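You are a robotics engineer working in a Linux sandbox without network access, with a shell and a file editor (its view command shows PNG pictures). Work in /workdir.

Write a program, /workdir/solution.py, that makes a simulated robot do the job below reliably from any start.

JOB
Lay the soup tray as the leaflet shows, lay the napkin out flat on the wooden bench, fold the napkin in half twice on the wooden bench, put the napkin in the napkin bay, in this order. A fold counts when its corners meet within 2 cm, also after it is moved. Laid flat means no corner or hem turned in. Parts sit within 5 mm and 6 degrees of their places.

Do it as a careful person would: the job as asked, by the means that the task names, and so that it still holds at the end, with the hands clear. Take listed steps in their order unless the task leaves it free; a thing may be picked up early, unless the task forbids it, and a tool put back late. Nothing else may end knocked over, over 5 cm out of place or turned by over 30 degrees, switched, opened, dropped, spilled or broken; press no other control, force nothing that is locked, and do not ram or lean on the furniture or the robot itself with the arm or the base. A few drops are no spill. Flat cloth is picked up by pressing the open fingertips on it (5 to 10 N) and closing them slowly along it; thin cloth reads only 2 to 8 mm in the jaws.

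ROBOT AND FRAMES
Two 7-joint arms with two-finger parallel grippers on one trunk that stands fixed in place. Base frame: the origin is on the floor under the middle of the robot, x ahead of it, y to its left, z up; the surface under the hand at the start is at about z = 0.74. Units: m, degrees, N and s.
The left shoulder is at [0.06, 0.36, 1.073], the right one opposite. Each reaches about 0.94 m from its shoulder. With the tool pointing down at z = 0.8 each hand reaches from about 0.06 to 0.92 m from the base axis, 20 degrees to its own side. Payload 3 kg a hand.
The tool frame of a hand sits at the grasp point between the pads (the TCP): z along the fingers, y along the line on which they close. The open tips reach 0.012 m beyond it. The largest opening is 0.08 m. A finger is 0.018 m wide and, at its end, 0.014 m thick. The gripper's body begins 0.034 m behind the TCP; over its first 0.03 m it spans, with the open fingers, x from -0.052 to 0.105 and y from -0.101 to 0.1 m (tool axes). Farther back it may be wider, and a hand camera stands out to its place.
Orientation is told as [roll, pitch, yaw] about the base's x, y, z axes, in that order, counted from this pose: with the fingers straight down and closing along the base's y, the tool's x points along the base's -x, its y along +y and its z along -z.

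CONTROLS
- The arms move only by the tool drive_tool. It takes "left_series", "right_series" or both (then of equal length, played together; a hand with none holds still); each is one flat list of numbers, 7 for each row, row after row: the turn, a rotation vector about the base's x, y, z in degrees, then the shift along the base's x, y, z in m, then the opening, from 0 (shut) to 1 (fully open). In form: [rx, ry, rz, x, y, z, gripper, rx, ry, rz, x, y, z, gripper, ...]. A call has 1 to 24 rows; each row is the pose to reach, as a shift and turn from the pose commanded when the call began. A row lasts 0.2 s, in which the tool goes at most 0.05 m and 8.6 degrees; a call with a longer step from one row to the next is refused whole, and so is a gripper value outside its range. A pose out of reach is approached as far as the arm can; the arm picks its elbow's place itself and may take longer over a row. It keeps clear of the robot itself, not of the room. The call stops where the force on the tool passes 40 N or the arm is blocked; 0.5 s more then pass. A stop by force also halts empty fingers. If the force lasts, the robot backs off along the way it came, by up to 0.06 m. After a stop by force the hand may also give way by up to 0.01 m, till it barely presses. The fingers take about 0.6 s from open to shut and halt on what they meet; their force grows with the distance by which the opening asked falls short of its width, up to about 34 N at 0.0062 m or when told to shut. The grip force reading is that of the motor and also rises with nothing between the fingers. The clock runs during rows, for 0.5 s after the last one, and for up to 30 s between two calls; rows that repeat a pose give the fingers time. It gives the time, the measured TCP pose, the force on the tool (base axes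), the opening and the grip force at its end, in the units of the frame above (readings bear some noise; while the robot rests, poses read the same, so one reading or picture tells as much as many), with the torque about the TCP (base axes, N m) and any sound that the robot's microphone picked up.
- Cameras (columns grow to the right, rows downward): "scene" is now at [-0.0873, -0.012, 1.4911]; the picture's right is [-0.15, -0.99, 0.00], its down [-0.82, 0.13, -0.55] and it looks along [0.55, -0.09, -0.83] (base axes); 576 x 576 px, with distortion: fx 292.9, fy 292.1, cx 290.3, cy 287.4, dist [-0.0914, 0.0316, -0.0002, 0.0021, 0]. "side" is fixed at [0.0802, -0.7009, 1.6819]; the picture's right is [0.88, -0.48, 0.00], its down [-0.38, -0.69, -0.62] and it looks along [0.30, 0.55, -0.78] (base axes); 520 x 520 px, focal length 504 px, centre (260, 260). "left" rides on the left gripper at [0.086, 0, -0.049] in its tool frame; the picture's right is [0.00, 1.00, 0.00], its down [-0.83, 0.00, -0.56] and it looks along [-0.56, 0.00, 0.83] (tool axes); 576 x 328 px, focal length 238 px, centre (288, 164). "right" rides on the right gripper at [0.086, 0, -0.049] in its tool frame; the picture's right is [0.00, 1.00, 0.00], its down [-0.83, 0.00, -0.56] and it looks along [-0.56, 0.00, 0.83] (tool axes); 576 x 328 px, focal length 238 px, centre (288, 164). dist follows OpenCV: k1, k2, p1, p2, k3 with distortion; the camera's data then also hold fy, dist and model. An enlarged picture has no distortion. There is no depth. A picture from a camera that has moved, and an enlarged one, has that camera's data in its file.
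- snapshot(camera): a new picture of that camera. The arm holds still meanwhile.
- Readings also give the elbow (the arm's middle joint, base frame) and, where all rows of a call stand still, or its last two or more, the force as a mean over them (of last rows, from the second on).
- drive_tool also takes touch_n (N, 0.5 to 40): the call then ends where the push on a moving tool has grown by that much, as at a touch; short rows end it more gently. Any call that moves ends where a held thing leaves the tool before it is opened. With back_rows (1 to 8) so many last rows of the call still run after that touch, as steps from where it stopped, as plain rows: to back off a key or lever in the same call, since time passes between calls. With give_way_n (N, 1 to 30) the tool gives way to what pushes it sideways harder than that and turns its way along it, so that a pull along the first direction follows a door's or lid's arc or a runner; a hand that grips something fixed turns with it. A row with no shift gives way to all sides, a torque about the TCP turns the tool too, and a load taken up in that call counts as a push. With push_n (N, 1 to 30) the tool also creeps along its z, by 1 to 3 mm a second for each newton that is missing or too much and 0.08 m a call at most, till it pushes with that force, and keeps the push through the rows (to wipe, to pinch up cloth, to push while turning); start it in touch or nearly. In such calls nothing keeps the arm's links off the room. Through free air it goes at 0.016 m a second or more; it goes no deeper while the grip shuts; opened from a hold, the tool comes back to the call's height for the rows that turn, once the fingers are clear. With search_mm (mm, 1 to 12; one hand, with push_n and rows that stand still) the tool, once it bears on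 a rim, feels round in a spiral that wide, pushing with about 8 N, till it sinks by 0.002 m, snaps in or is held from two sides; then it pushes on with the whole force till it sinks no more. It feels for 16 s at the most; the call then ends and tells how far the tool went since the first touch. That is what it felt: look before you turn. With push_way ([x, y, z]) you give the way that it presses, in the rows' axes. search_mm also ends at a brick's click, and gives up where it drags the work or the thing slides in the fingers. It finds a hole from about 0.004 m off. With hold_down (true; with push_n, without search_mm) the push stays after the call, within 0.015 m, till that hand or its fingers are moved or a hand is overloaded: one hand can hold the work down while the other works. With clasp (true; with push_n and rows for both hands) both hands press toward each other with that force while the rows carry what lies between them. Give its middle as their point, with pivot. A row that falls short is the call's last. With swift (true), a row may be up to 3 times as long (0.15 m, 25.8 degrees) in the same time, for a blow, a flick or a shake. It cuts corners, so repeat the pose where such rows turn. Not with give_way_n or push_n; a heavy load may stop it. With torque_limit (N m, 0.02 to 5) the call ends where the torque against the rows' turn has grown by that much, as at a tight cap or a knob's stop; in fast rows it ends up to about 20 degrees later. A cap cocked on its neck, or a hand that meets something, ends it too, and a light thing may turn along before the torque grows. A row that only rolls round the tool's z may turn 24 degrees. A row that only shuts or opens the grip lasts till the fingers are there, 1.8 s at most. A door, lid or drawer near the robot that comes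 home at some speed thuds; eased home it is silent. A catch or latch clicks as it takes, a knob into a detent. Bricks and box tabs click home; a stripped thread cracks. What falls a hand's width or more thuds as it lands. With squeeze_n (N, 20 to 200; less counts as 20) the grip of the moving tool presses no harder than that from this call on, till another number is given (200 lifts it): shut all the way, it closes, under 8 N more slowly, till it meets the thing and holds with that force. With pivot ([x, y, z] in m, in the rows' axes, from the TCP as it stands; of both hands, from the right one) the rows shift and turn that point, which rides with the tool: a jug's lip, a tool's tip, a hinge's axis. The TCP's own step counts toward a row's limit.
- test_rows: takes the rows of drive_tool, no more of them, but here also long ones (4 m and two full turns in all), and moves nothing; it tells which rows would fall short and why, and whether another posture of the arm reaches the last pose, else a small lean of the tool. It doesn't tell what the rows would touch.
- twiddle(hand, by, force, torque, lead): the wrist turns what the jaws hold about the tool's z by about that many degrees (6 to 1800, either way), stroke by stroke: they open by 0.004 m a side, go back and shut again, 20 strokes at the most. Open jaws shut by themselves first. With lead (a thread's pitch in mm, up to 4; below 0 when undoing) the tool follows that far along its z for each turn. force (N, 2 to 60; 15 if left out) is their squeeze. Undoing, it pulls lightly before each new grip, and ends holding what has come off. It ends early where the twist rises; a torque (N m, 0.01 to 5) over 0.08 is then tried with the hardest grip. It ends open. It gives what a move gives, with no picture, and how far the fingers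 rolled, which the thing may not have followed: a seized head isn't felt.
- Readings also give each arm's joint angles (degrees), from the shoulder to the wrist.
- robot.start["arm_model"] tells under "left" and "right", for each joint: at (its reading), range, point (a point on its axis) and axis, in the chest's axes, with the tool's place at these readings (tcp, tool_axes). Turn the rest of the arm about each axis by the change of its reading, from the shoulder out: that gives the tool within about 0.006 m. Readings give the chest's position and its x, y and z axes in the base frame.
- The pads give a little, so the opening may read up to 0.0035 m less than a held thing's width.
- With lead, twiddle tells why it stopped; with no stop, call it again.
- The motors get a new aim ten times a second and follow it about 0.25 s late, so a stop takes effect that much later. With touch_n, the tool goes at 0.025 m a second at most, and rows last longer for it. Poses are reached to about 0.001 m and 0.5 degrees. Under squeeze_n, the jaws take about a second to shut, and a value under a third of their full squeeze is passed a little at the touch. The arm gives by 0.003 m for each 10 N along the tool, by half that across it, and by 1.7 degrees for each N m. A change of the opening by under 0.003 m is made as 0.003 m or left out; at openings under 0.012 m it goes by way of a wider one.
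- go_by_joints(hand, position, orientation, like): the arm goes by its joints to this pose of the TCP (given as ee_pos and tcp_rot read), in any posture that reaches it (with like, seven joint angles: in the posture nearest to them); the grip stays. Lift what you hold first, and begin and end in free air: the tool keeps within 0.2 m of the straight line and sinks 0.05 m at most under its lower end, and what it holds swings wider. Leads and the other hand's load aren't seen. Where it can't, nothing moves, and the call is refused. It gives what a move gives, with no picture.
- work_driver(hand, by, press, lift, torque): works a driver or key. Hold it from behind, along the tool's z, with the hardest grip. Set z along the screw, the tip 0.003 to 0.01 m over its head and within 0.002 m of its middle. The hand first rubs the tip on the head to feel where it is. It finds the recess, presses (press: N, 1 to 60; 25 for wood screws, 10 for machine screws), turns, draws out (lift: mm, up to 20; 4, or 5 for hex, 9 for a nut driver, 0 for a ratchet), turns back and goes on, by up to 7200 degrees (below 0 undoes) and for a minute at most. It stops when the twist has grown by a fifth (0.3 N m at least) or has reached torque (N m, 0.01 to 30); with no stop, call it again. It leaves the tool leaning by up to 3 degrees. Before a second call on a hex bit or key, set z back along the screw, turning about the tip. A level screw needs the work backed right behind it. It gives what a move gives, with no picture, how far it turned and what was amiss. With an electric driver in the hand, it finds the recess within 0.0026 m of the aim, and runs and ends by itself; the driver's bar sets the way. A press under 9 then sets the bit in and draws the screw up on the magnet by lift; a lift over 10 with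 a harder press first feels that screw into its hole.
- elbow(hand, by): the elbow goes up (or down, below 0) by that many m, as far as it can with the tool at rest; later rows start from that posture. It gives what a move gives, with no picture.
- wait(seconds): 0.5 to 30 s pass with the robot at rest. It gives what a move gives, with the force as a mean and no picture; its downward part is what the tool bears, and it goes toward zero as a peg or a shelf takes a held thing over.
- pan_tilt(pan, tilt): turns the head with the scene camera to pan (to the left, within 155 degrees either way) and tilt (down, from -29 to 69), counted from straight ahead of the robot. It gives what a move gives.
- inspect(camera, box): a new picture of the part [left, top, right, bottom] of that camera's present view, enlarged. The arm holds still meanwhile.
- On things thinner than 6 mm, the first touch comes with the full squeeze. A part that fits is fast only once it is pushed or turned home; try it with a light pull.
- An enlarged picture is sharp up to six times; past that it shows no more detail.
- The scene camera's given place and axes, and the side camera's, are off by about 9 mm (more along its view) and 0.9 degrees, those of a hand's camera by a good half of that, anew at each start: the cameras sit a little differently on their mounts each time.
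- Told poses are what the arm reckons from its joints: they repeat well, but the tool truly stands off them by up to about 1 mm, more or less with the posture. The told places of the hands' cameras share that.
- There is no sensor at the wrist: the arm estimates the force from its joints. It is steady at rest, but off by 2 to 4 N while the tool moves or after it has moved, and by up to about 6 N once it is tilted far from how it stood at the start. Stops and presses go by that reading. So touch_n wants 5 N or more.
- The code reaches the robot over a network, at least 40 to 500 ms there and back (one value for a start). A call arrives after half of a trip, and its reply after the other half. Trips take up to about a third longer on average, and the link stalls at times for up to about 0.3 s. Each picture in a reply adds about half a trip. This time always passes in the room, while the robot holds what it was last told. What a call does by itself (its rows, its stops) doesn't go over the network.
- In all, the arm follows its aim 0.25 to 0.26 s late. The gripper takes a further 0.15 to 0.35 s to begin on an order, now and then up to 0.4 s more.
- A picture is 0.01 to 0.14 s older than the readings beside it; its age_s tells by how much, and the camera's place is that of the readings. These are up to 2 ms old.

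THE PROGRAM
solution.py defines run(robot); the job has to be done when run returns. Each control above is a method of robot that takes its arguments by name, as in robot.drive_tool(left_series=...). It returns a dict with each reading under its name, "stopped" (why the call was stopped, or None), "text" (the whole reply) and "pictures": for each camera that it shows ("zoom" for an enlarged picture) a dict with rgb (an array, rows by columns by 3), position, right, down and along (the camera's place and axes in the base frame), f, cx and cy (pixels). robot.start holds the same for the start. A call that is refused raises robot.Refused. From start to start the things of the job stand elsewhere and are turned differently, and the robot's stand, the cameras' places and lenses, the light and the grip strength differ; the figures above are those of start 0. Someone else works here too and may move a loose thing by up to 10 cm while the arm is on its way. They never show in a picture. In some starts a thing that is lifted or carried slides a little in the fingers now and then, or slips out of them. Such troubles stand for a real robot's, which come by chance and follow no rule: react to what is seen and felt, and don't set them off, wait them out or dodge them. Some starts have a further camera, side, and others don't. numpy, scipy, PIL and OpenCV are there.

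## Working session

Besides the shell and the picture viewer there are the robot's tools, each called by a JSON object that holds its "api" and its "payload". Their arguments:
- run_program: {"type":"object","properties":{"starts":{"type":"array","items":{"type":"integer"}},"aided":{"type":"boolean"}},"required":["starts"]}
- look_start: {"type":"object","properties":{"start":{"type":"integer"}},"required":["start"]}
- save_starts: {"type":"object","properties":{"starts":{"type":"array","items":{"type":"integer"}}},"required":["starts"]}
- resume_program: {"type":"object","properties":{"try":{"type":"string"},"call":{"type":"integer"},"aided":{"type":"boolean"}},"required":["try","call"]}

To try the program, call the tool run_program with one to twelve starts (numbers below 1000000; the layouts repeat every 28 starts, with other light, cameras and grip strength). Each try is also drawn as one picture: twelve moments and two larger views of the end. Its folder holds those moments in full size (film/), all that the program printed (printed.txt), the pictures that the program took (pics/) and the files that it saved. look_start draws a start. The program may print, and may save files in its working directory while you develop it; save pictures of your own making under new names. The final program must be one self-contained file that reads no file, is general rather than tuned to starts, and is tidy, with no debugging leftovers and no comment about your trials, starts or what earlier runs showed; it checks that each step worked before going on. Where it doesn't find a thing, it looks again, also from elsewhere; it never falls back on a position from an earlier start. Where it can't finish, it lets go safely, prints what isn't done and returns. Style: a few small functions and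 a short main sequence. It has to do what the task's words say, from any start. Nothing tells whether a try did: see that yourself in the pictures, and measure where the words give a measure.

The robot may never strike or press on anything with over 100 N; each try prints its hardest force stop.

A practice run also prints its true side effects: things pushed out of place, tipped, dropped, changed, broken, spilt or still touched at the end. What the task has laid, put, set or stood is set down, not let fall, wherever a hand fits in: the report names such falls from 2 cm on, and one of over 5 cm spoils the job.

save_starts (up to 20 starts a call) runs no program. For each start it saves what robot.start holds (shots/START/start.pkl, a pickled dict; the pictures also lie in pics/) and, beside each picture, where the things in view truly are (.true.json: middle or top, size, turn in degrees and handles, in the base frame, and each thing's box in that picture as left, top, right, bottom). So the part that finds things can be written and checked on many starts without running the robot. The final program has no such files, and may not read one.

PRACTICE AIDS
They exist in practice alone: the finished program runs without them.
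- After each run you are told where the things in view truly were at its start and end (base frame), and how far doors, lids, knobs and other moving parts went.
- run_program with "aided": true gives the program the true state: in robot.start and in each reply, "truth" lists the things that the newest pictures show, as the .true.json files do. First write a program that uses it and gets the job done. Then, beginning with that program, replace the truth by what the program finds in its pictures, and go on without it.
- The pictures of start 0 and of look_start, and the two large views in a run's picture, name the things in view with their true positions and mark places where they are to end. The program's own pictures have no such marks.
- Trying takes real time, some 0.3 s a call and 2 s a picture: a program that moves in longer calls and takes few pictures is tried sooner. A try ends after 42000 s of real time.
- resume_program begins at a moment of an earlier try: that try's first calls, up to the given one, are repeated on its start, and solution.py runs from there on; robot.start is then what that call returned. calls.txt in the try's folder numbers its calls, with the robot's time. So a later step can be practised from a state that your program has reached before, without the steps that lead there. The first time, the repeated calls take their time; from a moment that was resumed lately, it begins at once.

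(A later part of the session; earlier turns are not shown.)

```bash
cd /workdir; cat part/85_folding* part/90_main*; cat dev/exp/e97.py
```

```text
# ---------------------------------------------------------------- folding the napkin

# A folded napkin is taken by its faces where it juts out over the bench's left edge, ASIDE from its corners.
JUT, ASIDE = 0.025, 0.066
# The way of the fold from hanging free to lying: how far it is from its end, how high, and how far the hands lean.
DRAPE = [(0.215, 0.165, 38), (0.195, 0.137, 38), (0.15, 0.124, 38), (0.11, 0.095, 38), (0.07, 0.06, 38), (0.04, 0.035, 38), (0, 0.035, 38)]


def drape(end):
    return [end.poses(PLEAT + FOOT - back, z, tilt) for back, z, tilt in DRAPE]


def plan_fold(bench, corners, last):
    """The middle line by which the flat napkin is best taken, rather the one that halves the hem held last, and where it is to end."""
    def cost(end):
        middle = end.middle - SIDE / 4 * towards(end.way)
        is_clear = is_free(bench, relief, on_tray([*middle, end.way], box((-0.09, -0.155, 0), (0.085, 0.155, 0), 0.03)), 0.008)
        sliding, way = effort(relief, {"left": fingertips(middle + 0.08 * towards(end.line), 0.014, tool(0))}), drape(end)
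        leaning = max(abs(rotation[2, 0]) for poses in way for _, rotation in poses.values())
        return (max(awkwardness(relief, poses) for poses in way) + crossing(end, PLEAT + FOOT) / 2 + sliding + 20 * leaning
                + abs(end.line - 90) / 4 + 8 * (bench.left - middle[1]) + 100 * (not is_clear))

    relief, holds = bench.relief(), creases(corners)
    hold = min(holds, key=lambda hold: hold_effort(relief, hold) + (6 * (towards(hold.line) @ towards(last.line)) ** 2 if last else 0))
    ends = [Hold((x, bench.left - y), line, side, hold.half) for x in np.arange(0.51, 0.68, 0.02) for y in np.arange(0.17, 0.33, 0.03)
            for line in (70, 80, 90) for side in (-1, 1)]
    end = min(ends, key=cost)
    note("fold 1", str(hold), hold_effort(relief, hold), str(end), cost(end), "last", str(last))  # DEV
    return next(other for other in holds if other.side == end.side and abs(other.line - hold.line) < 1), end


def fold_once(bench, sheet, last):
    """Lift the flat napkin by its middle line and lay it down with both halves together.

    Returns the strip and the way that its open edge faces.
    """
    arms, (hold, end) = bench.arms, plan_fold(bench, sheet.corners(90), last)
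    hover(bench, hold.astride(0.045), GAPE)
    take(arms, hold, np.zeros(2))
    carry(arms, hold, end, PLEAT + FOOT - DRAPE[0][0], *DRAPE[0][1:])
    stopped = arms.go(*drape(end)[1:], step=0.02, hold=1)
    note_cloth(arms, "draped")  # DEV
    require(not stopped and holding(arms) == list(HANDS), "the napkin could not be laid down folded")
    let_slip(bench, {hand: position - 0.03 * rotation[:, 2] for hand, (position, rotation) in drape(end)[-1].items()})
    strip = look_at_napkin(bench, end.middle - SIDE / 4 * towards(end.way), 0.3)
    note("strip", sides_of(strip.corners(end.line)), strip.share)  # DEV
    note_fold(1)  # DEV
    require(np.all(abs(sides_of(strip.corners(end.line)) - [SIDE, SIDE / 2, SIDE, SIDE / 2]) < 0.014), "the first fold is not even")
    return strip, end.way + 180


def slide(bench, start, end, spin):
    """Press the open left fingertips on the napkin and draw it along, turning it by spin."""
    arms = bench.arms
    hover(bench, {"left": fingertips(start, 0.014, tool(-spin / 2))}, 0.05)
    press(arms, ["left"])
    z = arms.pose("left")[0][2]
    arms.go({"left": (at(end, z), tool(spin / 2))}, rows=int(max(distance(start, end) / 0.012, abs(spin) / 4)) + 1, hold=2, push_n=7)
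    withdraw(bench)


def bring_to_edge(bench, sheet, way):
    """Slide the napkin till its side that faces way juts out. Returns its corners, those of that side first and as if level."""
    corners = sheet.corners(way + 90)
    lengths = sides_of(corners)[[3, 1], None]
    for _ in range(6):
        along = unit((corners[:2] - corners[:1:-1]).sum(0))
        corners[:2] = corners[:1:-1] + lengths * along
        front, spin = corners[:2].mean(0), (270 - heading(along)) % 360 - 180
        note("edge", front[1] - bench.left, spin, corners)  # DEV
        if abs(front[1] - bench.left - JUT) < 0.005 and abs(spin) < 7:
            return corners
        start = front - 0.07 * along
        end = np.array([np.clip(start[0], 0.53, 0.6), bench.left + JUT - 0.07])
        slide(bench, start, end, spin)
        corners = look_at_napkin(bench, end + [0, 0.07 - lengths.mean() / 2], 0.2 + lengths.mean() / 2.3).corners(180)
    raise Unfinished("the napkin could not be brought to the bench's edge")


def take_by_faces(bench, corners, side, aside):
    """Grip the drooping side from below and above, near its far (side 1) or near corner. Returns where the fingertips are."""
    arms, along = bench.arms, unit((corners[:2] - corners[:1:-1]).sum(0))
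    way, xy = heading(along), corners[int(side < 0)] + side * aside * unit(corners[1] - corners[0])
    xy += along * (bench.left + 0.0025 - xy[1]) / along[1]

    def jaws(out, z, opening):
        return {"left": (*fingertips(xy + (out - opening / 4) * along, z + 0.433 * opening, tool(way - 90), way, 60), opening)}

    bench.travel("left", *jaws(0.08, 0.07, 0.07)["left"])
    require(not arms.go(jaws(0.06, -0.034, 0.07), jaws(0, -0.034, 0.07), step=0.03, hold=1), "the hand cannot get to the bench's edge")
    arms.go(jaws(0, -0.002, 0.04), jaws(0, 0, 0.008), rows=4)
    arms.shut(["left"])
    note_snap(arms, "face", None, ["left"])  # DEV
    require(holding(arms) == ["left"], "the fingers missed the napkin")
    return xy


def let_slip(bench, away):
    """Open the fingers wide under the napkin's edge and draw each hand away to its position."""
    bench.arms.go({hand: (None, None, GAPE) for hand in away}, rows=4, hold=2)
    note_cloth(bench.arms, "open")  # DEV
    bench.arms.go({hand: (position,) for hand, position in away.items()}, step=0.012, hold=1)
    withdraw(bench)


def fold_again(bench, strip, side):
    """Take the strip's left end by its faces and roll it over onto its right end."""
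    arms, corners = bench.arms, bring_to_edge(bench, strip, 90)
    start, back = take_by_faces(bench, corners, side, ASIDE), unit((corners[:1:-1] - corners[:2]).sum(0))
    way, end = heading(back), 2 * (corners.mean(0) - start) @ back - 0.01
    arc = [fingertips(start + run * back, z, tool(way + 90), way, tilt) for run, z, tilt in (
        (0.01, 0.02, -56), (0.04, 0.05, -25), (0.09, 0.07, 10), (0.14, 0.07, 35), (0.2, 0.055, 40), (end, 0.035, 40))]
    note("arc", bench.relief().crowding(hand_points(GAPE) @ arc[-1][1].T + arc[-1][0]))  # DEV
    stopped = arms.go(*({"left": pose} for pose in arc), step=0.02, hold=1)
    note_snap(arms, "turned", None, ["left"])  # DEV
    require(not stopped and holding(arms) == ["left"], "the napkin could not be turned over")
    let_slip(bench, {"left": arc[-1][0] - 0.03 * arc[-1][1][:, 2]})
    quarter = look_at_napkin(bench, corners.mean(0) + SIDE / 4 * back, 0.26)
    note("quarter", sides_of(quarter.corners(90)), quarter.share)  # DEV
    note_fold(2)  # DEV
    require(np.all(abs(sides_of(quarter.corners(90)) - SIDE / 2) < 0.017), "the second fold is not even")
    return quarter


def plan_bay(bench, hang, aside):
    """The poses that lay the napkin into the bay, same side up, and leave it; it hangs so far below the fingers, so far to one side."""
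    def poses(way, tilt):
        end = on_tray(bench.tray, BAY) + (hang - SIDE / 4 - 0.01) * towards(way) + 0.75 * aside * towards(way - 90)
        steps = [(-hang - 0.008, 0.27), (-hang - 0.008, hang + 0.02), (-hang, hang - 0.002), (-hang / 2 + 0.012, hang / 2 + 0.022),
                 (0, 0.025 + max(tilt, 0) / 2000), (0.045, 0.055)]
        return [fingertips(end + run * towards(way), z + FLOOR - BENCH, tool(way - 90), way, tilt) for run, z in steps]

    def cost(option):
        way = poses(*option)
        strained = max(strain("left", *pose) for pose in way[1:])
        crowding = max(relief.crowding(hand_points(GAPE) @ rotation.T + position) for position, rotation in way[2:])
        return crowding + 1.5 * strained ** 2 + 40 * max(strained - 0.9, 0) + (40 - option[1]) / 8

    relief = bench.relief()
    options = list(itertools.product(bench.tray[2] + np.arange(0, 360, 90), (40, 33, 26, 18, 10, 0, -12)))
    note("bay", min(options, key=cost), min(map(cost, options)))  # DEV
    return poses(*min(options, key=cost))


def put_in_bay(bench, quarter, side):
    """Take the folded napkin by its faces next to its corners, and lay it into the bay."""
    arms, corners = bench.arms, bring_to_edge(bench, quarter, 90 - 90 * side)
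    bench.follow_tray("left", bench.view("left", bench.tray, 0.34, heading(at(bench.tray, 0) - SHOULDER["left"]), 10))
    start = take_by_faces(bench, corners, side, 0.045)
    way = heading((corners[:2] - corners[:1:-1]).sum(0))
    poses = plan_bay(bench, (start - corners[2:].mean(0)) @ towards(way), (start - corners.mean(0)) @ towards(way - 90))
    lift = [fingertips(start - back * towards(way), z, tool(way - 90), way, tilt) for back, z, tilt in ((0.005, 0.03, 50), (0.08, 0.12, 15), (0.12, 0.27, 0))]
    arms.go(*({"left": pose} for pose in lift), step=0.025)
    bench.travel("left", *eased("left", *poses[0]))
    note_cloth(arms, "over bay")  # DEV
    stopped = arms.go({"left": poses[1]}, step=0.035, hold=3) or arms.go(*({"left": pose} for pose in poses[2:-1]), step=0.015, hold=1)
    note_snap(arms, "in bay", None, ["left"])  # DEV
    require(not stopped and holding(arms) == ["left"], "the napkin could not be carried")
    let_slip(bench, {"left": poses[-1][0]})


def check_bay(bench):
    """See that the napkin lies folded within its bay."""
    sheet = look_at_napkin(bench, on_tray(bench.tray, BAY), 0.26)
    corners, reach = sheet.corners(bench.tray[2]), abs(in_tray(bench.tray, sheet.outline) - BAY).max()
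    note("laid", sides_of(corners), reach)  # DEV
    note_fold(3)  # DEV
    note_quarter(bench, corners)  # DEV
    require(reach < 0.11 and 0.1 < sides_of(corners).min() and sides_of(corners).max() < 0.185, "the napkin did not come to lie well in its bay")


def serve_napkin(bench):
    """Spread, fold and put away the napkin; whatever does not come out well is begun anew."""
    squares, near = survey(bench), (0.8, bench.left - 0.2)
    bench.travel("right", *STANDBY)
    for _ in range(6):
        sheet, last = spread(bench, squares, near)
        note_fold(0)  # DEV
        try:
            strip, way = fold_once(bench, sheet, last)
            side = np.sign(towards(way)[0])
            bench.rest("right")
            put_in_bay(bench, fold_again(bench, strip, side), side)
            check_bay(bench)
            return bench.rest("left")
        except Unfinished as trouble:
            note("TROUBLE", trouble)  # DEV
            withdraw(bench)
            near = sheet.middle
    raise Unfinished("the napkin could not be folded evenly")


# ---------------------------------------------------------------- the job

def look_round(bench):
    """Find the tray with each hand's camera, the bench's edges, the leaflet and the tableware."""
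    bench.rest("right")
    bench.find_tray("left")
    bench.find_edges()
    bench.rest("left")
    bench.find_tray("right")
    bench.find_leaflet()
    bench.find_pieces(WARE)


def stand_clear(bench):
    """Set down whatever is still held and take both hands away."""
    arms = bench.arms
    if bench.held:
        descend(arms, "right", at(arms.pose("right")[0], BENCH + 0.012), arms.pose("right")[1])
        let_go(arms, min(WIDTHS[bench.held.kind] + 0.009, FULLY_OPEN))
        bench.held = None
    for step in (withdraw, lambda bench: bench.rest("right"), lambda bench: bench.rest("left")):
        with contextlib.suppress(Unfinished):
            step(bench)


def run(robot):
    bench = Bench(Arms(robot))
    steps = [(look_round, "find the things"), (lay_tray, "lay the tray"),
             (serve_napkin, "lay the napkin flat, fold it twice and put it in its bay"), (check_tray, "check the tray once more")]
    try:
        while steps:
            steps[0][0](bench)
            note_step(bench, steps[0][1])  # DEV
            steps.pop(0)
    except (Unfinished, robot.Refused) as trouble:
        print(f"Stopped, because {trouble}. Not done:", "; ".join(name for _, name in steps))
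    stand_clear(bench)
def run(robot):
    bench=resumed(robot); arms=bench.arms; H='right'
    def K(tag):
        note_cloth(arms,tag); k=_D['K']; print('%-14s z3=%.1f d=%.1f short=%s'%(tag,1000*(k[3,2]-BENCH),1000*(k[3,:2]-hinge)@out,[round(303-1000*np.linalg.norm(k[3]-k[j])) for j in (0,2)]),'w=%.4f'%arms.width(H),'t=%d'%_D['sim']); return k
    note_cloth(arms,''); k=_D['K']; out=unit(k[3,:2]-k[1,:2]); hinge=k[1,:2]+0.4155*out
    yaw=heading(out)%180-90; yaw+=180*(yaw<0); R=tool(yaw)
    def P(d,z,o=None): return {H:(*fingertips(hinge+d*out,z,R),o)}
    def pic(tag):
        v=bench.view('left',hinge-0.03*out,0.3,-60,45); p=v.project(np.array([at(hinge-0.03*out+0.08*towards(a),BENCH+.01) for a in range(0,360,45)]))
        r=robot.inspect(camera='left',box=[int(x) for x in np.clip([p.min(0)-15,p.max(0)],0,(576,328)).ravel()]); cv2.imwrite('p_%s.jpg'%tag,r['pictures']['zoom']['rgb'][...,::-1]); bench.rest('left')
    K('start'); pic('0')
    for n,low in enumerate((0.016,0.01,0.006)):
        hover(bench,{H:fingertips(hinge,0.045,R)},0.024)
        arms.go(P(0,0.0025),step=0.01,hold=1); K(' down')
        arms.go(P(0,0.0025,0.008),rows=5); arms.shut([H]); K(' shut')
        if not holding(arms): break
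        arms.go(P(-0.008,0.03),P(-0.05,0.06),P(-0.1,0.04),P(-0.11,low),step=0.015,hold=2); K(' turned')
        arms.go(P(-0.1,0.04),P(-0.05,0.06),P(-0.008,0.028),step=0.015,hold=1); K(' back')
        arms.go(P(-0.008,0.028,0.03),rows=3,hold=1); withdraw(bench); k=K('cured %g'%low); pic(str(n+1))
        if k[3,2]-BENCH<0.006: break
        hinge=k[1,:2]+0.4155*unit(k[3,:2]-k[1,:2])
```

```bash
cd /workdir; cat part/10_basics* part/20_views* part/25_arms*
```

```text
"""Lay the soup tray, then spread the napkin, fold it twice and put it in the napkin bay."""
import contextlib
import copy
import itertools

import cv2
import numpy as np
from scipy.ndimage import gaussian_filter1d, map_coordinates, maximum_filter1d, uniform_filter1d
from scipy.optimize import least_squares
from scipy.spatial.transform import Rotation as Rot

BENCH = 0.74
UP = np.array([0.0, 0.0, 1.0])
DOWN = np.diag([-1.0, 1.0, -1.0])
HANDS = ("left", "right")


class Unfinished(Exception):
    """A step that could not be done."""


def require(condition, trouble):
    if not condition:
        raise Unfinished(trouble)


# ---------------------------------------------------------------- geometry

def unit(v):
    return v / (np.linalg.norm(v, axis=-1, keepdims=True) + 1e-12)


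def at(xy, z):
    return np.array([xy[0], xy[1], z])


def heading(v):
    return np.degrees(np.arctan2(v[1], v[0]))


def towards(degrees):
    return np.array([np.cos(np.radians(degrees)), np.sin(np.radians(degrees))])


def turn(axis, degrees):
    return Rot.from_rotvec(unit(np.asarray(axis, float)) * degrees, degrees=True).as_matrix()


def angle(a, b):
    return np.degrees(np.arccos(np.clip(unit(a) @ unit(b), -1, 1)))


def swing(a, b):
    """The smallest rotation that takes direction a to direction b."""
    axis = np.cross(a, b)
    return turn(axis if np.linalg.norm(axis) > 1e-9 else np.cross(a, [0.6, 0.8, 0.01]), angle(a, b))


def tool(yaw, pitch=0.0):
    """Fingers down, the camera towards yaw + 180; pitch raises the camera's side."""
    return turn(UP, yaw) @ turn([0, 1, 0], pitch) @ DOWN


def distance(a, b):
    return np.linalg.norm(np.subtract(a[:2], b[:2]))


def ramp(values, low, high):
    return np.clip((values - low) / (high - low), 0, 1)


# ---------------------------------------------------------------- pictures

class View:
    """A picture and its camera; mount is the camera's offset (turn, shift) in its own axes.

    tint holds log(red / green) and log(green / blue) less those of the bench's wood, light the log brightness.
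    """

    def __init__(self, picture, mount=np.zeros(6), wood=(0.22, 0.35)):
        self.picture = picture
        self.rgb = picture["rgb"].astype(np.float32)
        self.smooth = cv2.GaussianBlur(self.rgb, (0, 0), 0.7)
        self.told = Rot.from_matrix([picture[k] for k in ("right", "down", "along")]).as_matrix()
        self.free = np.ones(self.rgb.shape[:2], np.uint8)
        logs = np.log(cv2.GaussianBlur(self.rgb, (0, 0), 1.0) + 6)
        self.tint = logs[..., :2] - logs[..., 1:] - wood
        self.light = logs.mean(2) - np.percentile(logs.mean(2), 70)
        self.remount(mount)

    def remount(self, mount):
        self.eye = self.picture["position"] + mount[3:] @ self.told
        self.axes = Rot.from_rotvec(-mount[:3]).as_matrix() @ self.told

    def project(self, points):
        q = (points - self.eye) @ self.axes.T
        return q[..., :2] / np.maximum(q[..., 2:], 1e-3) * self.picture["f"] + [self.picture["cx"], self.picture["cy"]]

    def sample(self, image, pixels):
        """The image's values at these pixels, zero outside the picture."""
        flat = (pixels - 0.5).astype(np.float32).reshape(-1, pixels.shape[-2] if pixels.ndim > 2 else 1, 2)
        return cv2.remap(image, flat, None, cv2.INTER_LINEAR).reshape(pixels.shape[:-1] + image.shape[2:])

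    def sees(self, points):
        return self.sample(self.free, self.project(points)) > 0

    def cover(self, points, grow=0):
        """The pixels within the points' hull, grown by so many pixels."""
        mask = np.zeros_like(self.free)
        points = points[(points - self.eye) @ self.axes[2] > 0.015]
        if len(points):
            hull = cv2.convexHull(np.int32(np.clip(self.project(points), -4000, 4000)))
            cv2.fillConvexPoly(mask, hull, 1)
            if grow:
                cv2.polylines(mask, [hull], True, 1, 2 * grow)
        return mask

    def without(self, pieces):
        """The same view with these pieces masked out."""
        view = copy.copy(self)
        for piece in pieces:
            view.free = view.free & ~self.cover(piece.skin(), 2)
        return view

    def scale(self, points):
        """Pixels for each metre at these points."""
        return self.picture["f"] / np.maximum((points - self.eye) @ self.axes[2], 0.02)


class Edges:
    """Where a model's edges show in a view, sought along their normals within reach (m)."""

    def __init__(self, view, points, tangents, outward, reach, contrast):
        pixels = view.project(points)
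        along = unit(view.project(points + 1e-4 * tangents) - pixels)
        normal = along[:, ::-1] * [1, -1]
        normal *= np.sign(((view.project(points + 1e-4 * outward) - pixels) * normal).sum(1) + 1e-12)[:, None]
        span = max(1.5, reach * np.median(view.scale(points)))
        steps = np.linspace(-span, span, 2 * int(min(3 * span, 24)) + 1)
        line = pixels[:, None] + steps[:, None] * normal[:, None]
        gap = max(0.8, span / 12) * normal[:, None]
        step = contrast(view.sample(view.smooth, line - gap), view.sample(view.smooth, line + gap))
        best = np.clip((step * (1 - 0.4 * (steps / span) ** 2)).argmax(1), 1, len(steps) - 2)
        before, peak, after = (step[np.arange(len(best)), best + k] for k in (-1, 0, 1))
        summit = np.clip((after - before) / (2 * np.maximum(2 * peak - before - after, 1e-6)), -1, 1)
        self.view, self.normal = view, normal
        self.found = pixels + (steps[best] + summit * (steps[1] - steps[0]))[:, None] * normal
        self.shown = view.sample(view.free, line[:, [0, -1]]).all(1)
        self.weight = np.clip(peak, 0, 1) * self.shown

    def misses(self, points):
        """How far, in pixels, the points lie from the edges that were found."""
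        return ((self.view.project(points) - self.found) * self.normal).sum(1)


def darker_inside(inner, outer):
    return (outer - inner).sum(-1) / 45


def much_darker_inside(inner, outer):
    return np.log((outer.sum(-1) + 25) / (inner.sum(-1) + 25)) / 0.3


def any_change(inner, outer):
    change = np.log((outer + 50) / (inner + 50))
    light = change.mean(-1, keepdims=True)
    return np.sqrt((light[..., 0] / 0.1) ** 2 + (((change - light) / 0.04) ** 2).sum(-1))


# ---------------------------------------------------------------- the arms

SHOULDER = {"left": np.array([0.06, 0.36, 1.073]), "right": np.array([0.06, -0.36, 1.073])}
LENS, SIGHT = np.array([0.086, 0.0, -0.049]), unit(np.array([-0.56, 0.0, 0.83]))
FULLY_OPEN = 0.08


def box(low, high, pitch=0.012):
    return np.array(list(itertools.product(*(np.linspace(a, b, int((b - a) / pitch) + 2) for a, b in zip(low, high)))))


BODY = np.vstack([box((-0.021, -0.102, -0.036), (0.021, 0.102, -0.035)), box((-0.02, -0.1, -0.105), (0.02, 0.1, -0.06), 0.04),
                  box((-0.053, -0.017, -0.08), (-0.03, 0.017, -0.035), 0.02), box((0.07, -0.016, -0.07), (0.104, 0.016, -0.042), 0.02),
                  box((-0.045, -0.045, -0.15), (0.045, 0.045, -0.11), 0.05), box((-0.08, -0.08, -0.24), (0.08, 0.08, -0.17), 0.08)])
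FINGER = np.vstack([box((-0.009, 0, -0.008), (0.009, 0.014, 0.012), 0.007), box((-0.01, 0.008, -0.035), (0.01, 0.026, -0.024), 0.01)])


def fingers(opening):
    return [(FINGER + [0, opening / 2, 0]) * [1, side, 1] for side in (-1, 1)]


def hand_points(opening):
    return np.vstack([BODY, *fingers(opening)])


def yaw_and_lean(hand, position, rotation):
    """The tool's yaw, taken within the range of the arm's last joint, that range's middle, and the tool's lean."""
    lean = swing(-UP, rotation[:, 2])
    middle = heading(position - 0.2 * rotation[:, 2] - SHOULDER[hand]) + (45 if hand == "right" else -45)
    yaw = middle + (heading(-(lean.T @ rotation)[:, 0]) - middle + 180) % 360 - 180
    return yaw, middle, Rot.from_matrix(lean).as_rotvec()


def stretch(hand, position, rotation):
    """How near the elbow is to fully bent or fully straight: 0 is easy, from 1 on the pose is out of reach."""
    wrist = position - 0.207 * rotation[:, 2] - SHOULDER[hand]
    along = wrist @ rotation[:, 2]
    span = np.hypot(along, np.linalg.norm(wrist - along * rotation[:, 2]) - 0.088)
    return max(0, (0.29 - span) / 0.06, (span - 0.64) / 0.065)


def strain(hand, position, rotation):
    """The same for the elbow and the last joint together."""
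    yaw, middle, _ = yaw_and_lean(hand, position, rotation)
    return max(stretch(hand, position, rotation), (abs(yaw - middle) - 100) / 45)


def eased(hand, position, rotation):
    """The pose, leant towards or away from the shoulder as far as it takes to bring it well within reach."""
    across = np.cross(UP, position - SHOULDER[hand])
    for lean in sorted(range(-40, 41, 2), key=abs):
        if stretch(hand, position, turn(across, lean) @ rotation) < 0.75:
            return position, turn(across, lean) @ rotation
    return position, rotation


def between(hand, start, end, shares):
    """Poses on the way from start to end, turning the way round that the last joint allows."""
    (yaw0, _, lean0), (yaw1, _, lean1) = yaw_and_lean(hand, *start[:2]), yaw_and_lean(hand, *end[:2])
    return [(start[0] + s * (end[0] - start[0]),
             Rot.from_rotvec(lean0 + s * (lean1 - lean0)).as_matrix() @ tool(yaw0 + s * (yaw1 - yaw0))) for s in shares]


def viewpoint(target, span, yaw, slant):
    """The tool's pose from which its camera looks at target, slant degrees off straight down."""
    rotation = tool(yaw, 34 - slant)
    return target - rotation @ (span * SIGHT + LENS), rotation


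def as_rows(origin, way):
    """The numbers for drive_tool that lead from the origin's pose through these (position, rotation, opening)."""
    return [float(value) for position, rotation, opening in way for value in (
        *Rot.from_matrix(rotation @ origin[1].T).as_rotvec(degrees=True), *(position - origin[0]), np.clip(opening / FULLY_OPEN, 0, 1))]


class Arms:
    """The robot, its latest readings and what has been learnt of its hand cameras."""

    def __init__(self, robot):
        self.robot, self.state, self.misses = robot, dict(robot.start), 0
        self.opening = {hand: FULLY_OPEN for hand in HANDS}
        self.mount = {hand: np.zeros(6) for hand in HANDS}
        self.wood = {hand: np.array([0.22, 0.35]) for hand in HANDS}

    def pose(self, hand):
        rotation = Rot.from_euler("xyz", self.state[hand + "_tcp_rot"], degrees=True).as_matrix() @ DOWN
        return np.array(self.state[hand + "_ee_pos"]), rotation

    def width(self, hand):
        return self.state[hand + "_gripper_width"]

    def path(self, goals, step, rows):
        """Rows of (position, rotation, opening) for each hand; None in a goal keeps what was before."""
        now = {hand: (*self.pose(hand), self.opening[hand]) for hand in goals[0]}
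        path = {hand: [] for hand in now}
        for goal in goals:
            ends = {hand: tuple(a if b is None else b for a, b in itertools.zip_longest(now[hand], goal[hand])) for hand in now}
            count = rows
            for hand in now:
                sweep = [Rot.from_matrix(r) for _, r in between(hand, now[hand], ends[hand], np.linspace(0, 1, 7))]
                degrees = 6 * max(np.degrees((a.inv() * b).magnitude()) for a, b in zip(sweep, sweep[1:]))
                count = max(count, int(degrees / 8) + 1, int(np.linalg.norm(ends[hand][0] - now[hand][0]) / step) + 1)
            shares = np.arange(1, count + 1) / count
            for hand in now:
                openings = now[hand][2] + shares * (ends[hand][2] - now[hand][2])
                path[hand] += [(*p, o) for p, o in zip(between(hand, now[hand], ends[hand], shares), openings)]
            now = ends
        return path

    def go(self, *goals, step=0.045, rows=1, hold=0, **options):
        """Drive through the goals, each {hand: (position, rotation, opening)}. Returns why it stopped, or None."""
        path = {hand: way + way[-1:] * hold for hand, way in self.path(goals, step, rows).items()}
        origin = {hand: self.pose(hand) for hand in path}
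        for first in range(0, len(next(iter(path.values()))), 24):
            series = {}
            for hand, way in path.items():
                part = way[first:first + 24]
                series[hand + "_series"] = as_rows(origin[hand], part)
                origin[hand], self.opening[hand] = part[-1][:2], part[-1][2]
            self.state.update(self.robot.drive_tool(**series, **options))
            note_move(self, path, origin, options)  # DEV
            if self.state["stopped"]:
                return self.state["stopped"]
            if "push_n" not in options and not all(self.is_at(hand, *origin[hand]) for hand in path):
                return "fell short"
        return None

    def shut(self, hands):
        """Shut the fingers till they grip with their full force."""
        for _ in range(4):
            if not self.go({hand: (None, None, 0.0) for hand in hands}, hold=2) and all(
                    self.state[hand + "_grip_force"] > 15 for hand in hands):
                return

    def is_at(self, hand, position, rotation):
        here, turned = self.pose(hand)
        return np.linalg.norm(here - position) < 0.008 and Rot.from_matrix(turned @ rotation.T).magnitude() < 0.06

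    def repose(self, hand, position, rotation):
        """Go by the joints, through free air, into the arm's natural posture for this pose."""
        yaw, middle, _ = yaw_and_lean(hand, position, rotation)
        side = 1 if hand == "right" else -1
        like = [side * (middle - side * 45), 10, 0, 125, 0, 45, side * (middle - yaw) - 45]
        try:
            self.state.update(self.robot.go_by_joints(
                hand=hand, position=position.tolist(), like=[float(joint) for joint in like],
                orientation=Rot.from_matrix(rotation @ DOWN).as_euler("xyz", degrees=True).tolist()))
            note("repose", hand, position, self.state[hand + "_joint angles"])  # DEV
        except self.robot.Refused:
            note("repose refused", hand, position)  # DEV
            return False
        return self.is_at(hand, position, rotation)

    def look(self, hand, part=None):
        """A picture by this hand's camera, or an enlarged part of one, with its own fingers masked out."""
        reply = self.robot.snapshot(camera=hand) if part is None else self.robot.inspect(camera=hand, box=part)
        view = View(reply["pictures"][hand if part is None else "zoom"], self.mount[hand], self.wood[hand])
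        position, rotation = self.pose(hand)
        for finger in fingers(self.width(hand)):
            view.free &= ~view.cover(finger @ rotation.T + position, 7)
        note_view(self, hand, reply, view)  # DEV
        return view
```

```bash
cd /workdir; cat part/50_bench*; cat dev/t52.py; ls runs/097_start27
```

```text
# ---------------------------------------------------------------- the bench and what stands on it

CELL, CORNER, CELLS = 0.002, np.array([-0.1, -1.0]), (650, 950)
MARGINS = (0.004, 0.007, 0.011, 0.018)
COUNTS = {"lid": 1, "bowl": 1, "tumbler": 1, "stand": 1, "coaster": 1, "shaker": 1, "dish": 3}
WARE, REST = (0.48, -0.47), {"left": np.array([0.42, 0.56, 1.02]), "right": np.array([0.42, -0.56, 1.02])}


def cells(points):
    index = np.clip(np.rint((np.asarray(points)[..., :2] - CORNER) / CELL).astype(int), 0, np.subtract(CELLS, 1))
    return index[..., 0], index[..., 1]


def disc(radius):
    reach = int(radius / CELL + 0.5)
    return np.uint8(np.hypot(*np.mgrid[-reach:reach + 1, -reach:reach + 1]) <= radius / CELL + 0.3)


def tray_points(tray):
    tops = [box((x0, y0, height), (x1, y1, height), 0.003) for x0, y0, x1, y1, height in WALLS]
    points = np.vstack([*tops, box((-0.16, -0.145, 0), (0.16, 0.145, 0), 0.005), TRAY_EDGES[:, [0, 1, 4]]])
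    return np.c_[on_tray(tray, points), FLOOR + points[:, 2]]


def leaflet_body(leaflet):
    """The leaflet's sloping face and the prop behind it."""
    across, up, _ = box((-0.21, 0, 0), (0.21, 0.4, 0), 0.005).T
    points = leaflet_points(leaflet[None], across, up)[0]
    return np.c_[points[:, :2], np.minimum(points[:, 2], BENCH + 0.267)]


def moved_with(piece, before, after):
    """The piece after the tray under it has gone from one pose to the other."""
    return piece.within(at(before, 0), turn(UP, before[2])).moved(at(after, 0), turn(UP, after[2]))


class Relief:
    """The height of what stands on the bench, cell by cell, grown sideways by each of the margins."""

    def __init__(self, ground_heights, points):
        heights = ground_heights.copy()
        np.maximum.at(heights, cells(points), points[:, 2])
        self.grown = np.array([cv2.dilate(heights, disc(margin)) for margin in MARGINS])

    def rise(self, points):
        """For each margin, how far the points would have to rise to be clear."""
        return (self.grown[(slice(None), *cells(points))] - points[:, 2]).max(1)

    def crowding(self, points):
        return np.dot(self.rise(points) > -0.001, (20, 3, 1, 0.3))


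class Bench:
    """Where everything was last seen, and the moves that keep clear of it. held is the piece in the right tool's frame."""

    def __init__(self, arms):
        self.arms, self.tray, self.leaflet, self.held, self.front, self.left = arms, None, None, None, None, None
        self.pieces, self.vacated = [], []
        self.heights = np.full(CELLS, BENCH, np.float32)
        for shoulder in SHOULDER.values():
            cv2.circle(self.heights, tuple(int(k) for k in cells(shoulder)[::-1]), int(0.11 / CELL), 1.15, -1)

    def relief(self, without=None):
        points = [np.zeros((0, 3))] + [piece.skin() for piece in self.pieces if piece is not without]
        points += [] if self.tray is None else [tray_points(self.tray)]
        points += [] if self.leaflet is None else [leaflet_body(self.leaflet)]
        return Relief(self.heights, np.vstack(points))

    def room(self, xy):
        """Whether a piece can stand here, as far as the bench's edges, the leaflet and the clutter go."""
        ahead, across = in_tray(self.leaflet, xy)
        on_bench = xy[0] > self.front + 0.012 and xy[1] < self.left - 0.012
        return on_bench and self.heights[cells(xy)] < BENCH + 0.02 and not (-0.005 < ahead < 0.25 and abs(across) < 0.21)

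    def is_on_tray(self, xy):
        return np.all(abs(in_tray(self.tray, xy)) < [0.16, 0.145])

    def levels(self, xy):
        """The heights of what a piece may stand on here."""
        return (FLOOR,) if self.is_on_tray(xy) else (BENCH, BENCH + 0.01)

    def route(self, hand, position, rotation):
        """Poses that lead up, across at the lowest safe height, and down to this pose."""
        relief, start = self.relief(), self.arms.pose(hand)
        solid = np.vstack([hand_points(self.arms.width(hand))] + ([self.held.skin()] if self.held and hand == "right" else []))
        yaws = [yaw_and_lean(hand, *pose)[0] for pose in (start, (position, rotation))]
        count = int(max(np.linalg.norm(position - start[0]) / 0.04, abs(yaws[1] - yaws[0]) / 6.5)) + 2
        straight = between(hand, start, (position, rotation), np.linspace(0, 1, count))
        level, way = BENCH, straight
        for _ in range(2):
            rises = [(p[2], relief.rise(solid @ r.T + p)[-1] + 0.015) for p, r in way]
            level = max([level] + [z + rise for z, rise in rises if rise > 0])
            way = [eased(hand, at(p, max(p[2], level)), r) for p, r in straight]
        return way[int(start[0][2] > level):] + [(position, rotation)] * int(position[2] < level)

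    def travel(self, hand, position, rotation, opening=None):
        """Move over everything on the bench to this pose, or as near to it as the arm comes with ease."""
        for _ in range(3):
            way = self.route(hand, position, rotation)
            stopped = self.arms.go(*({hand: (*pose, opening if k else None)} for k, pose in enumerate(way, len(way) == 1)))
            if not stopped or "left the tool" in stopped:
                return
            here, turned = self.arms.pose(hand)
            self.arms.go({hand: eased(hand, at(here, max(here[2], BENCH + 0.22)), turned)})
            self.arms.repose(hand, *eased(hand, at(position, max(position[2], BENCH + 0.24)), rotation))
        raise Unfinished(f"the {hand} arm cannot get to {np.round(position, 2)}")

    def rest(self, hand):
        self.travel(hand, REST[hand], tool(0), FULLY_OPEN)

    def look(self, hand):
        return self.arms.look(hand).without([self.held.moved(*self.arms.pose("right"))] if self.held else [])

    def view(self, hand, xy, span, yaw, slant, z=BENCH):
        """A picture of this place from so far away, or from as near to that as the arm gets."""
        target = at(xy, z)
        position, rotation = viewpoint(target, span, yaw, slant)
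        leans = [turn(np.cross(UP, target - SHOULDER[hand]), lean) for lean in sorted(range(-30, 31, 2), key=abs)]
        pose = min(((target + lean @ (position - target), lean @ rotation) for lean in leans), key=lambda pose: max(stretch(hand, *pose), 0.74))
        with contextlib.suppress(Unfinished):
            self.travel(hand, *pose, None if self.held else FULLY_OPEN)
        return self.look(hand)

    def set_tray(self, tray):
        """Take this for the tray's pose; what stands on it has gone along."""
        self.pieces = [moved_with(p, self.tray, tray) if self.is_on_tray(p.middle) else p for p in self.pieces]
        self.tray = tray

    def find_tray(self, hand):
        """Find the tray, and by it this camera's true place on its mount and the colour of the bench's wood."""
        arms, side = self.arms, 1 if hand == "right" else -1
        for xy in ((0.45, -0.05), (0.45, -0.25), (0.45, 0.1), (0.38, -0.1)):
            overview = self.view(hand, xy, 0.48, 0, 0)
            tray, _, quality = fit_tray(search_tray(overview), [overview])
            note("tray searched", tray, quality)  # DEV
            if quality > 0.3:
                self.set_tray(tray)
                yaw = heading(at(tray, 0) - SHOULDER[hand])
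                views = [overview] + [self.view(hand, tray, span, yaw + side * a, slant) for span, a, slant in ((0.34, 60, 15), (0.26, -90, 20))]
                views = [view.without(self.pieces) for view in views]
                tray, mount, quality = fit_tray(tray, views, arms.mount[hand], (0.014, 0.01, 0.006, 0.003, 0.002))
                note_tray("tray", tray, quality, mount)  # DEV
                if quality > 0.5:
                    self.set_tray(tray)
                    arms.mount[hand], arms.wood[hand] = mount, arms.wood[hand] + wood_tint(overview, tray)
                    return
        raise Unfinished("the tray was not found")

    def find_edges(self):
        """Where the bench ends in front and on the left: lines that two views agree on, with no bright wood beyond."""
        corner, step, rises = np.array([0.18, self.tray[1] + 0.26]), np.repeat([-1.0, 1.0], 4), []
        for middle in ((0.25, 0.1), (0.32, 0.18)):
            view = self.view("left", corner + middle, 0.45, 0, 0)
            wood = ground(view, ramp(view.tint.sum(2), -0.2, 0) * ramp(view.light, -1.4, -0.4), BENCH, corner, (170, 260), CELL)
            rises.append([np.correlate(np.median(wood[:110, :130], axis=1), step), np.correlate(np.median(wood[90:], axis=0), -step)])
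        self.front, self.left = corner + CELL * np.array([np.minimum(*rise).argmax() + 4 for rise in zip(*rises)])
        note("edges", self.front, self.left)  # DEV

    def follow_tray(self, hand, view):
        """Bring the tray's pose up to date by this view, or seek the tray anew if it has been moved."""
        tray, _, quality = fit_tray(self.tray, [view.without(self.pieces)], reaches=(0.005, 0.002, 0.001), slack=(0.002, 0.002, 0.3))
        note_tray("local", tray, quality)  # DEV
        if quality > 0.45:
            self.set_tray(tray)
        else:
            self.find_tray(hand)

    def find_leaflet(self):
        self.leaflet = search_leaflet([self.view("right", (0.72, y), 0.5, yaw, 42) for y, yaw in ((-0.02, 0), (-0.2, 0))])
        note_leaflet(self.leaflet)  # DEV

    def note_clutter(self, views):
        """Enter the tableware's board and the cloth that lies about, both more yellow than the bench."""
        for yellow, z, top in ((0.14, 0.01, 0.01), (0.44, 0.03, 0.06)):
            seen = [ground(view, view.free, BENCH + z, CORNER, CELLS, CELL) for view in views]
            shown = [ground(view, view.free & (view.tint[..., 1] > yellow), BENCH + z, CORNER, CELLS, CELL) for view in views]
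            patch = cv2.morphologyEx(np.uint8(sum(shown) > 0.6 * sum(seen)), cv2.MORPH_OPEN, disc(0.012))
            self.heights = np.maximum(self.heights, BENCH + top * patch.astype(np.float32))

    def missing(self):
        return {kind: count - have for kind, count in COUNTS.items() if (have := sum(p.kind == kind for p in self.pieces)) < count}

    def find_pieces(self, near):
        """Look round this place, then over the rest of the bench, till every piece is found."""
        places = [(near, 0.42, 0), (near, 0.32, 35), (WARE, 0.42, 20), (self.tray, 0.42, 0), ((0.6, -0.55), 0.42, 0),
                  ((0.4, -0.65), 0.42, 0), ((0.45, 0.1), 0.42, 35)]
        for xy, span, yaw in places + [(xy, span - 0.06, yaw - 25) for xy, span, yaw in places]:
            if not self.missing():
                return
            views = [self.view("right", xy, span, yaw + a, slant) for a, slant in ((90, 25), (0, 0), (-70, 25))]
            self.note_clutter(views)
            for kind, count in self.missing().items():
                self.pieces += search_pieces(kind, count, views, self, xy, 1.6 * span)
        if self.missing():
            raise Unfinished("not found: " + ", ".join(self.missing()))

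    def beside(self, piece):
        """The pieces but this one and those that it stands on or under."""
        return [other for other in self.pieces if distance(other.middle, piece.middle) > 0.02]

    def seen_again(self, piece, view):
        """The piece as this view shows it, or None if it is no longer about there."""
        view = view.without(self.beside(piece))
        fit = fit_piece(piece, [view], SLIDING, (0.005, 0.003, 0.002))
        fit.colour = coloured_share(fit, [view])
        note_piece("again", fit, piece)  # DEV
        return fit if convincing(fit, expected=True) and np.linalg.norm(fit.middle - piece.middle) < 0.012 else None

    def refresh(self, piece, view):
        """The piece as this view shows it. If that leaves doubt, it is measured or sought, and None is returned."""
        seen = self.seen_again(piece, view)
        if seen and (piece.measured or (convincing(seen) and distance(seen.middle, piece.middle) < 0.004 and piece.tilt() < 1)):
            self.pieces[self.pieces.index(piece)] = seen
            return seen
        return self.measure(piece)

    def check_pieces(self, view, pieces):
        """Seek again those of these pieces that this view should show where they were, and does not."""
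        self.seek([piece for piece in pieces
                   if view.without(self.beside(piece)).sees(piece.skin()).mean() > 0.7 and not self.seen_again(piece, view)])

    def measure(self, piece):
        """Fit the piece anew from three sides, or else seek it."""
        yaw = heading(piece.middle - SHOULDER["right"]) + 30
        views = [self.view("right", piece.middle, 0.24, yaw + a, 25, piece.middle[2]).without(self.beside(piece)) for a in (80, 0, -80)]
        fit = best_fit(piece.kind, piece.middle, [piece.lowest()], views)
        note_piece("measured", fit, piece)  # DEV
        if convincing(fit, expected=distance(fit.middle, piece.middle) < 0.006):
            self.pieces[self.pieces.index(piece)], fit.measured = fit, True
        else:
            self.seek([piece])

    def seek(self, gone):
        self.pieces = [piece for piece in self.pieces if piece not in gone]
        if gone:
            self.find_pieces(gone[0].middle)
"""near-flat sheets: face, and for each mesh corner its height and shortfall (T = trailing in the last lay)"""
import sys,re,glob,numpy as np
for r in sys.argv[1:]:
  for d in sorted(glob.glob('/workdir/runs/%s_start*'%r),key=lambda d:int(d.split('start')[-1])):
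    out=[]; end=None; new=False
    for l in open(d+'/log.txt').read().splitlines():
        m=re.search(r' K (\[.*\])',l); K=m and np.array(eval(m[1]))
        e=re.match(r'ends \(\(\(\[(\S+) (\S+)\]',l)
        if e: end=np.array([float(e[1]),float(e[2])])*1000; new=True
        if l.startswith('STAGE 0'): out.append('S0')
        if m and l.startswith(' sheet') and new and float(l.split()[3])>.93:
            new=False; a,b=K[1]-K[0],K[3]-K[0]; face='A' if a[0]*b[1]-a[1]*b[0]>0 else 'B'
            far=np.argsort(-np.linalg.norm(K[:,:2]-end,axis=1))[:2]; s=face
            for k in (1,3):
                short=np.mean([303-np.linalg.norm(K[k]-K[j]) for j in (0,2)])
                s+=' %s%d/%d'%('T' if k in far else 'h',K[k,2]-740,short)
            out.append(s)
    print(d.split('start')[-1],' | '.join(out))
calls.txt
film
film.png
log.txt
p_0.jpg
p_1.jpg
pics
printed.txt
solution.py
view001.pkl
view002.pkl
```

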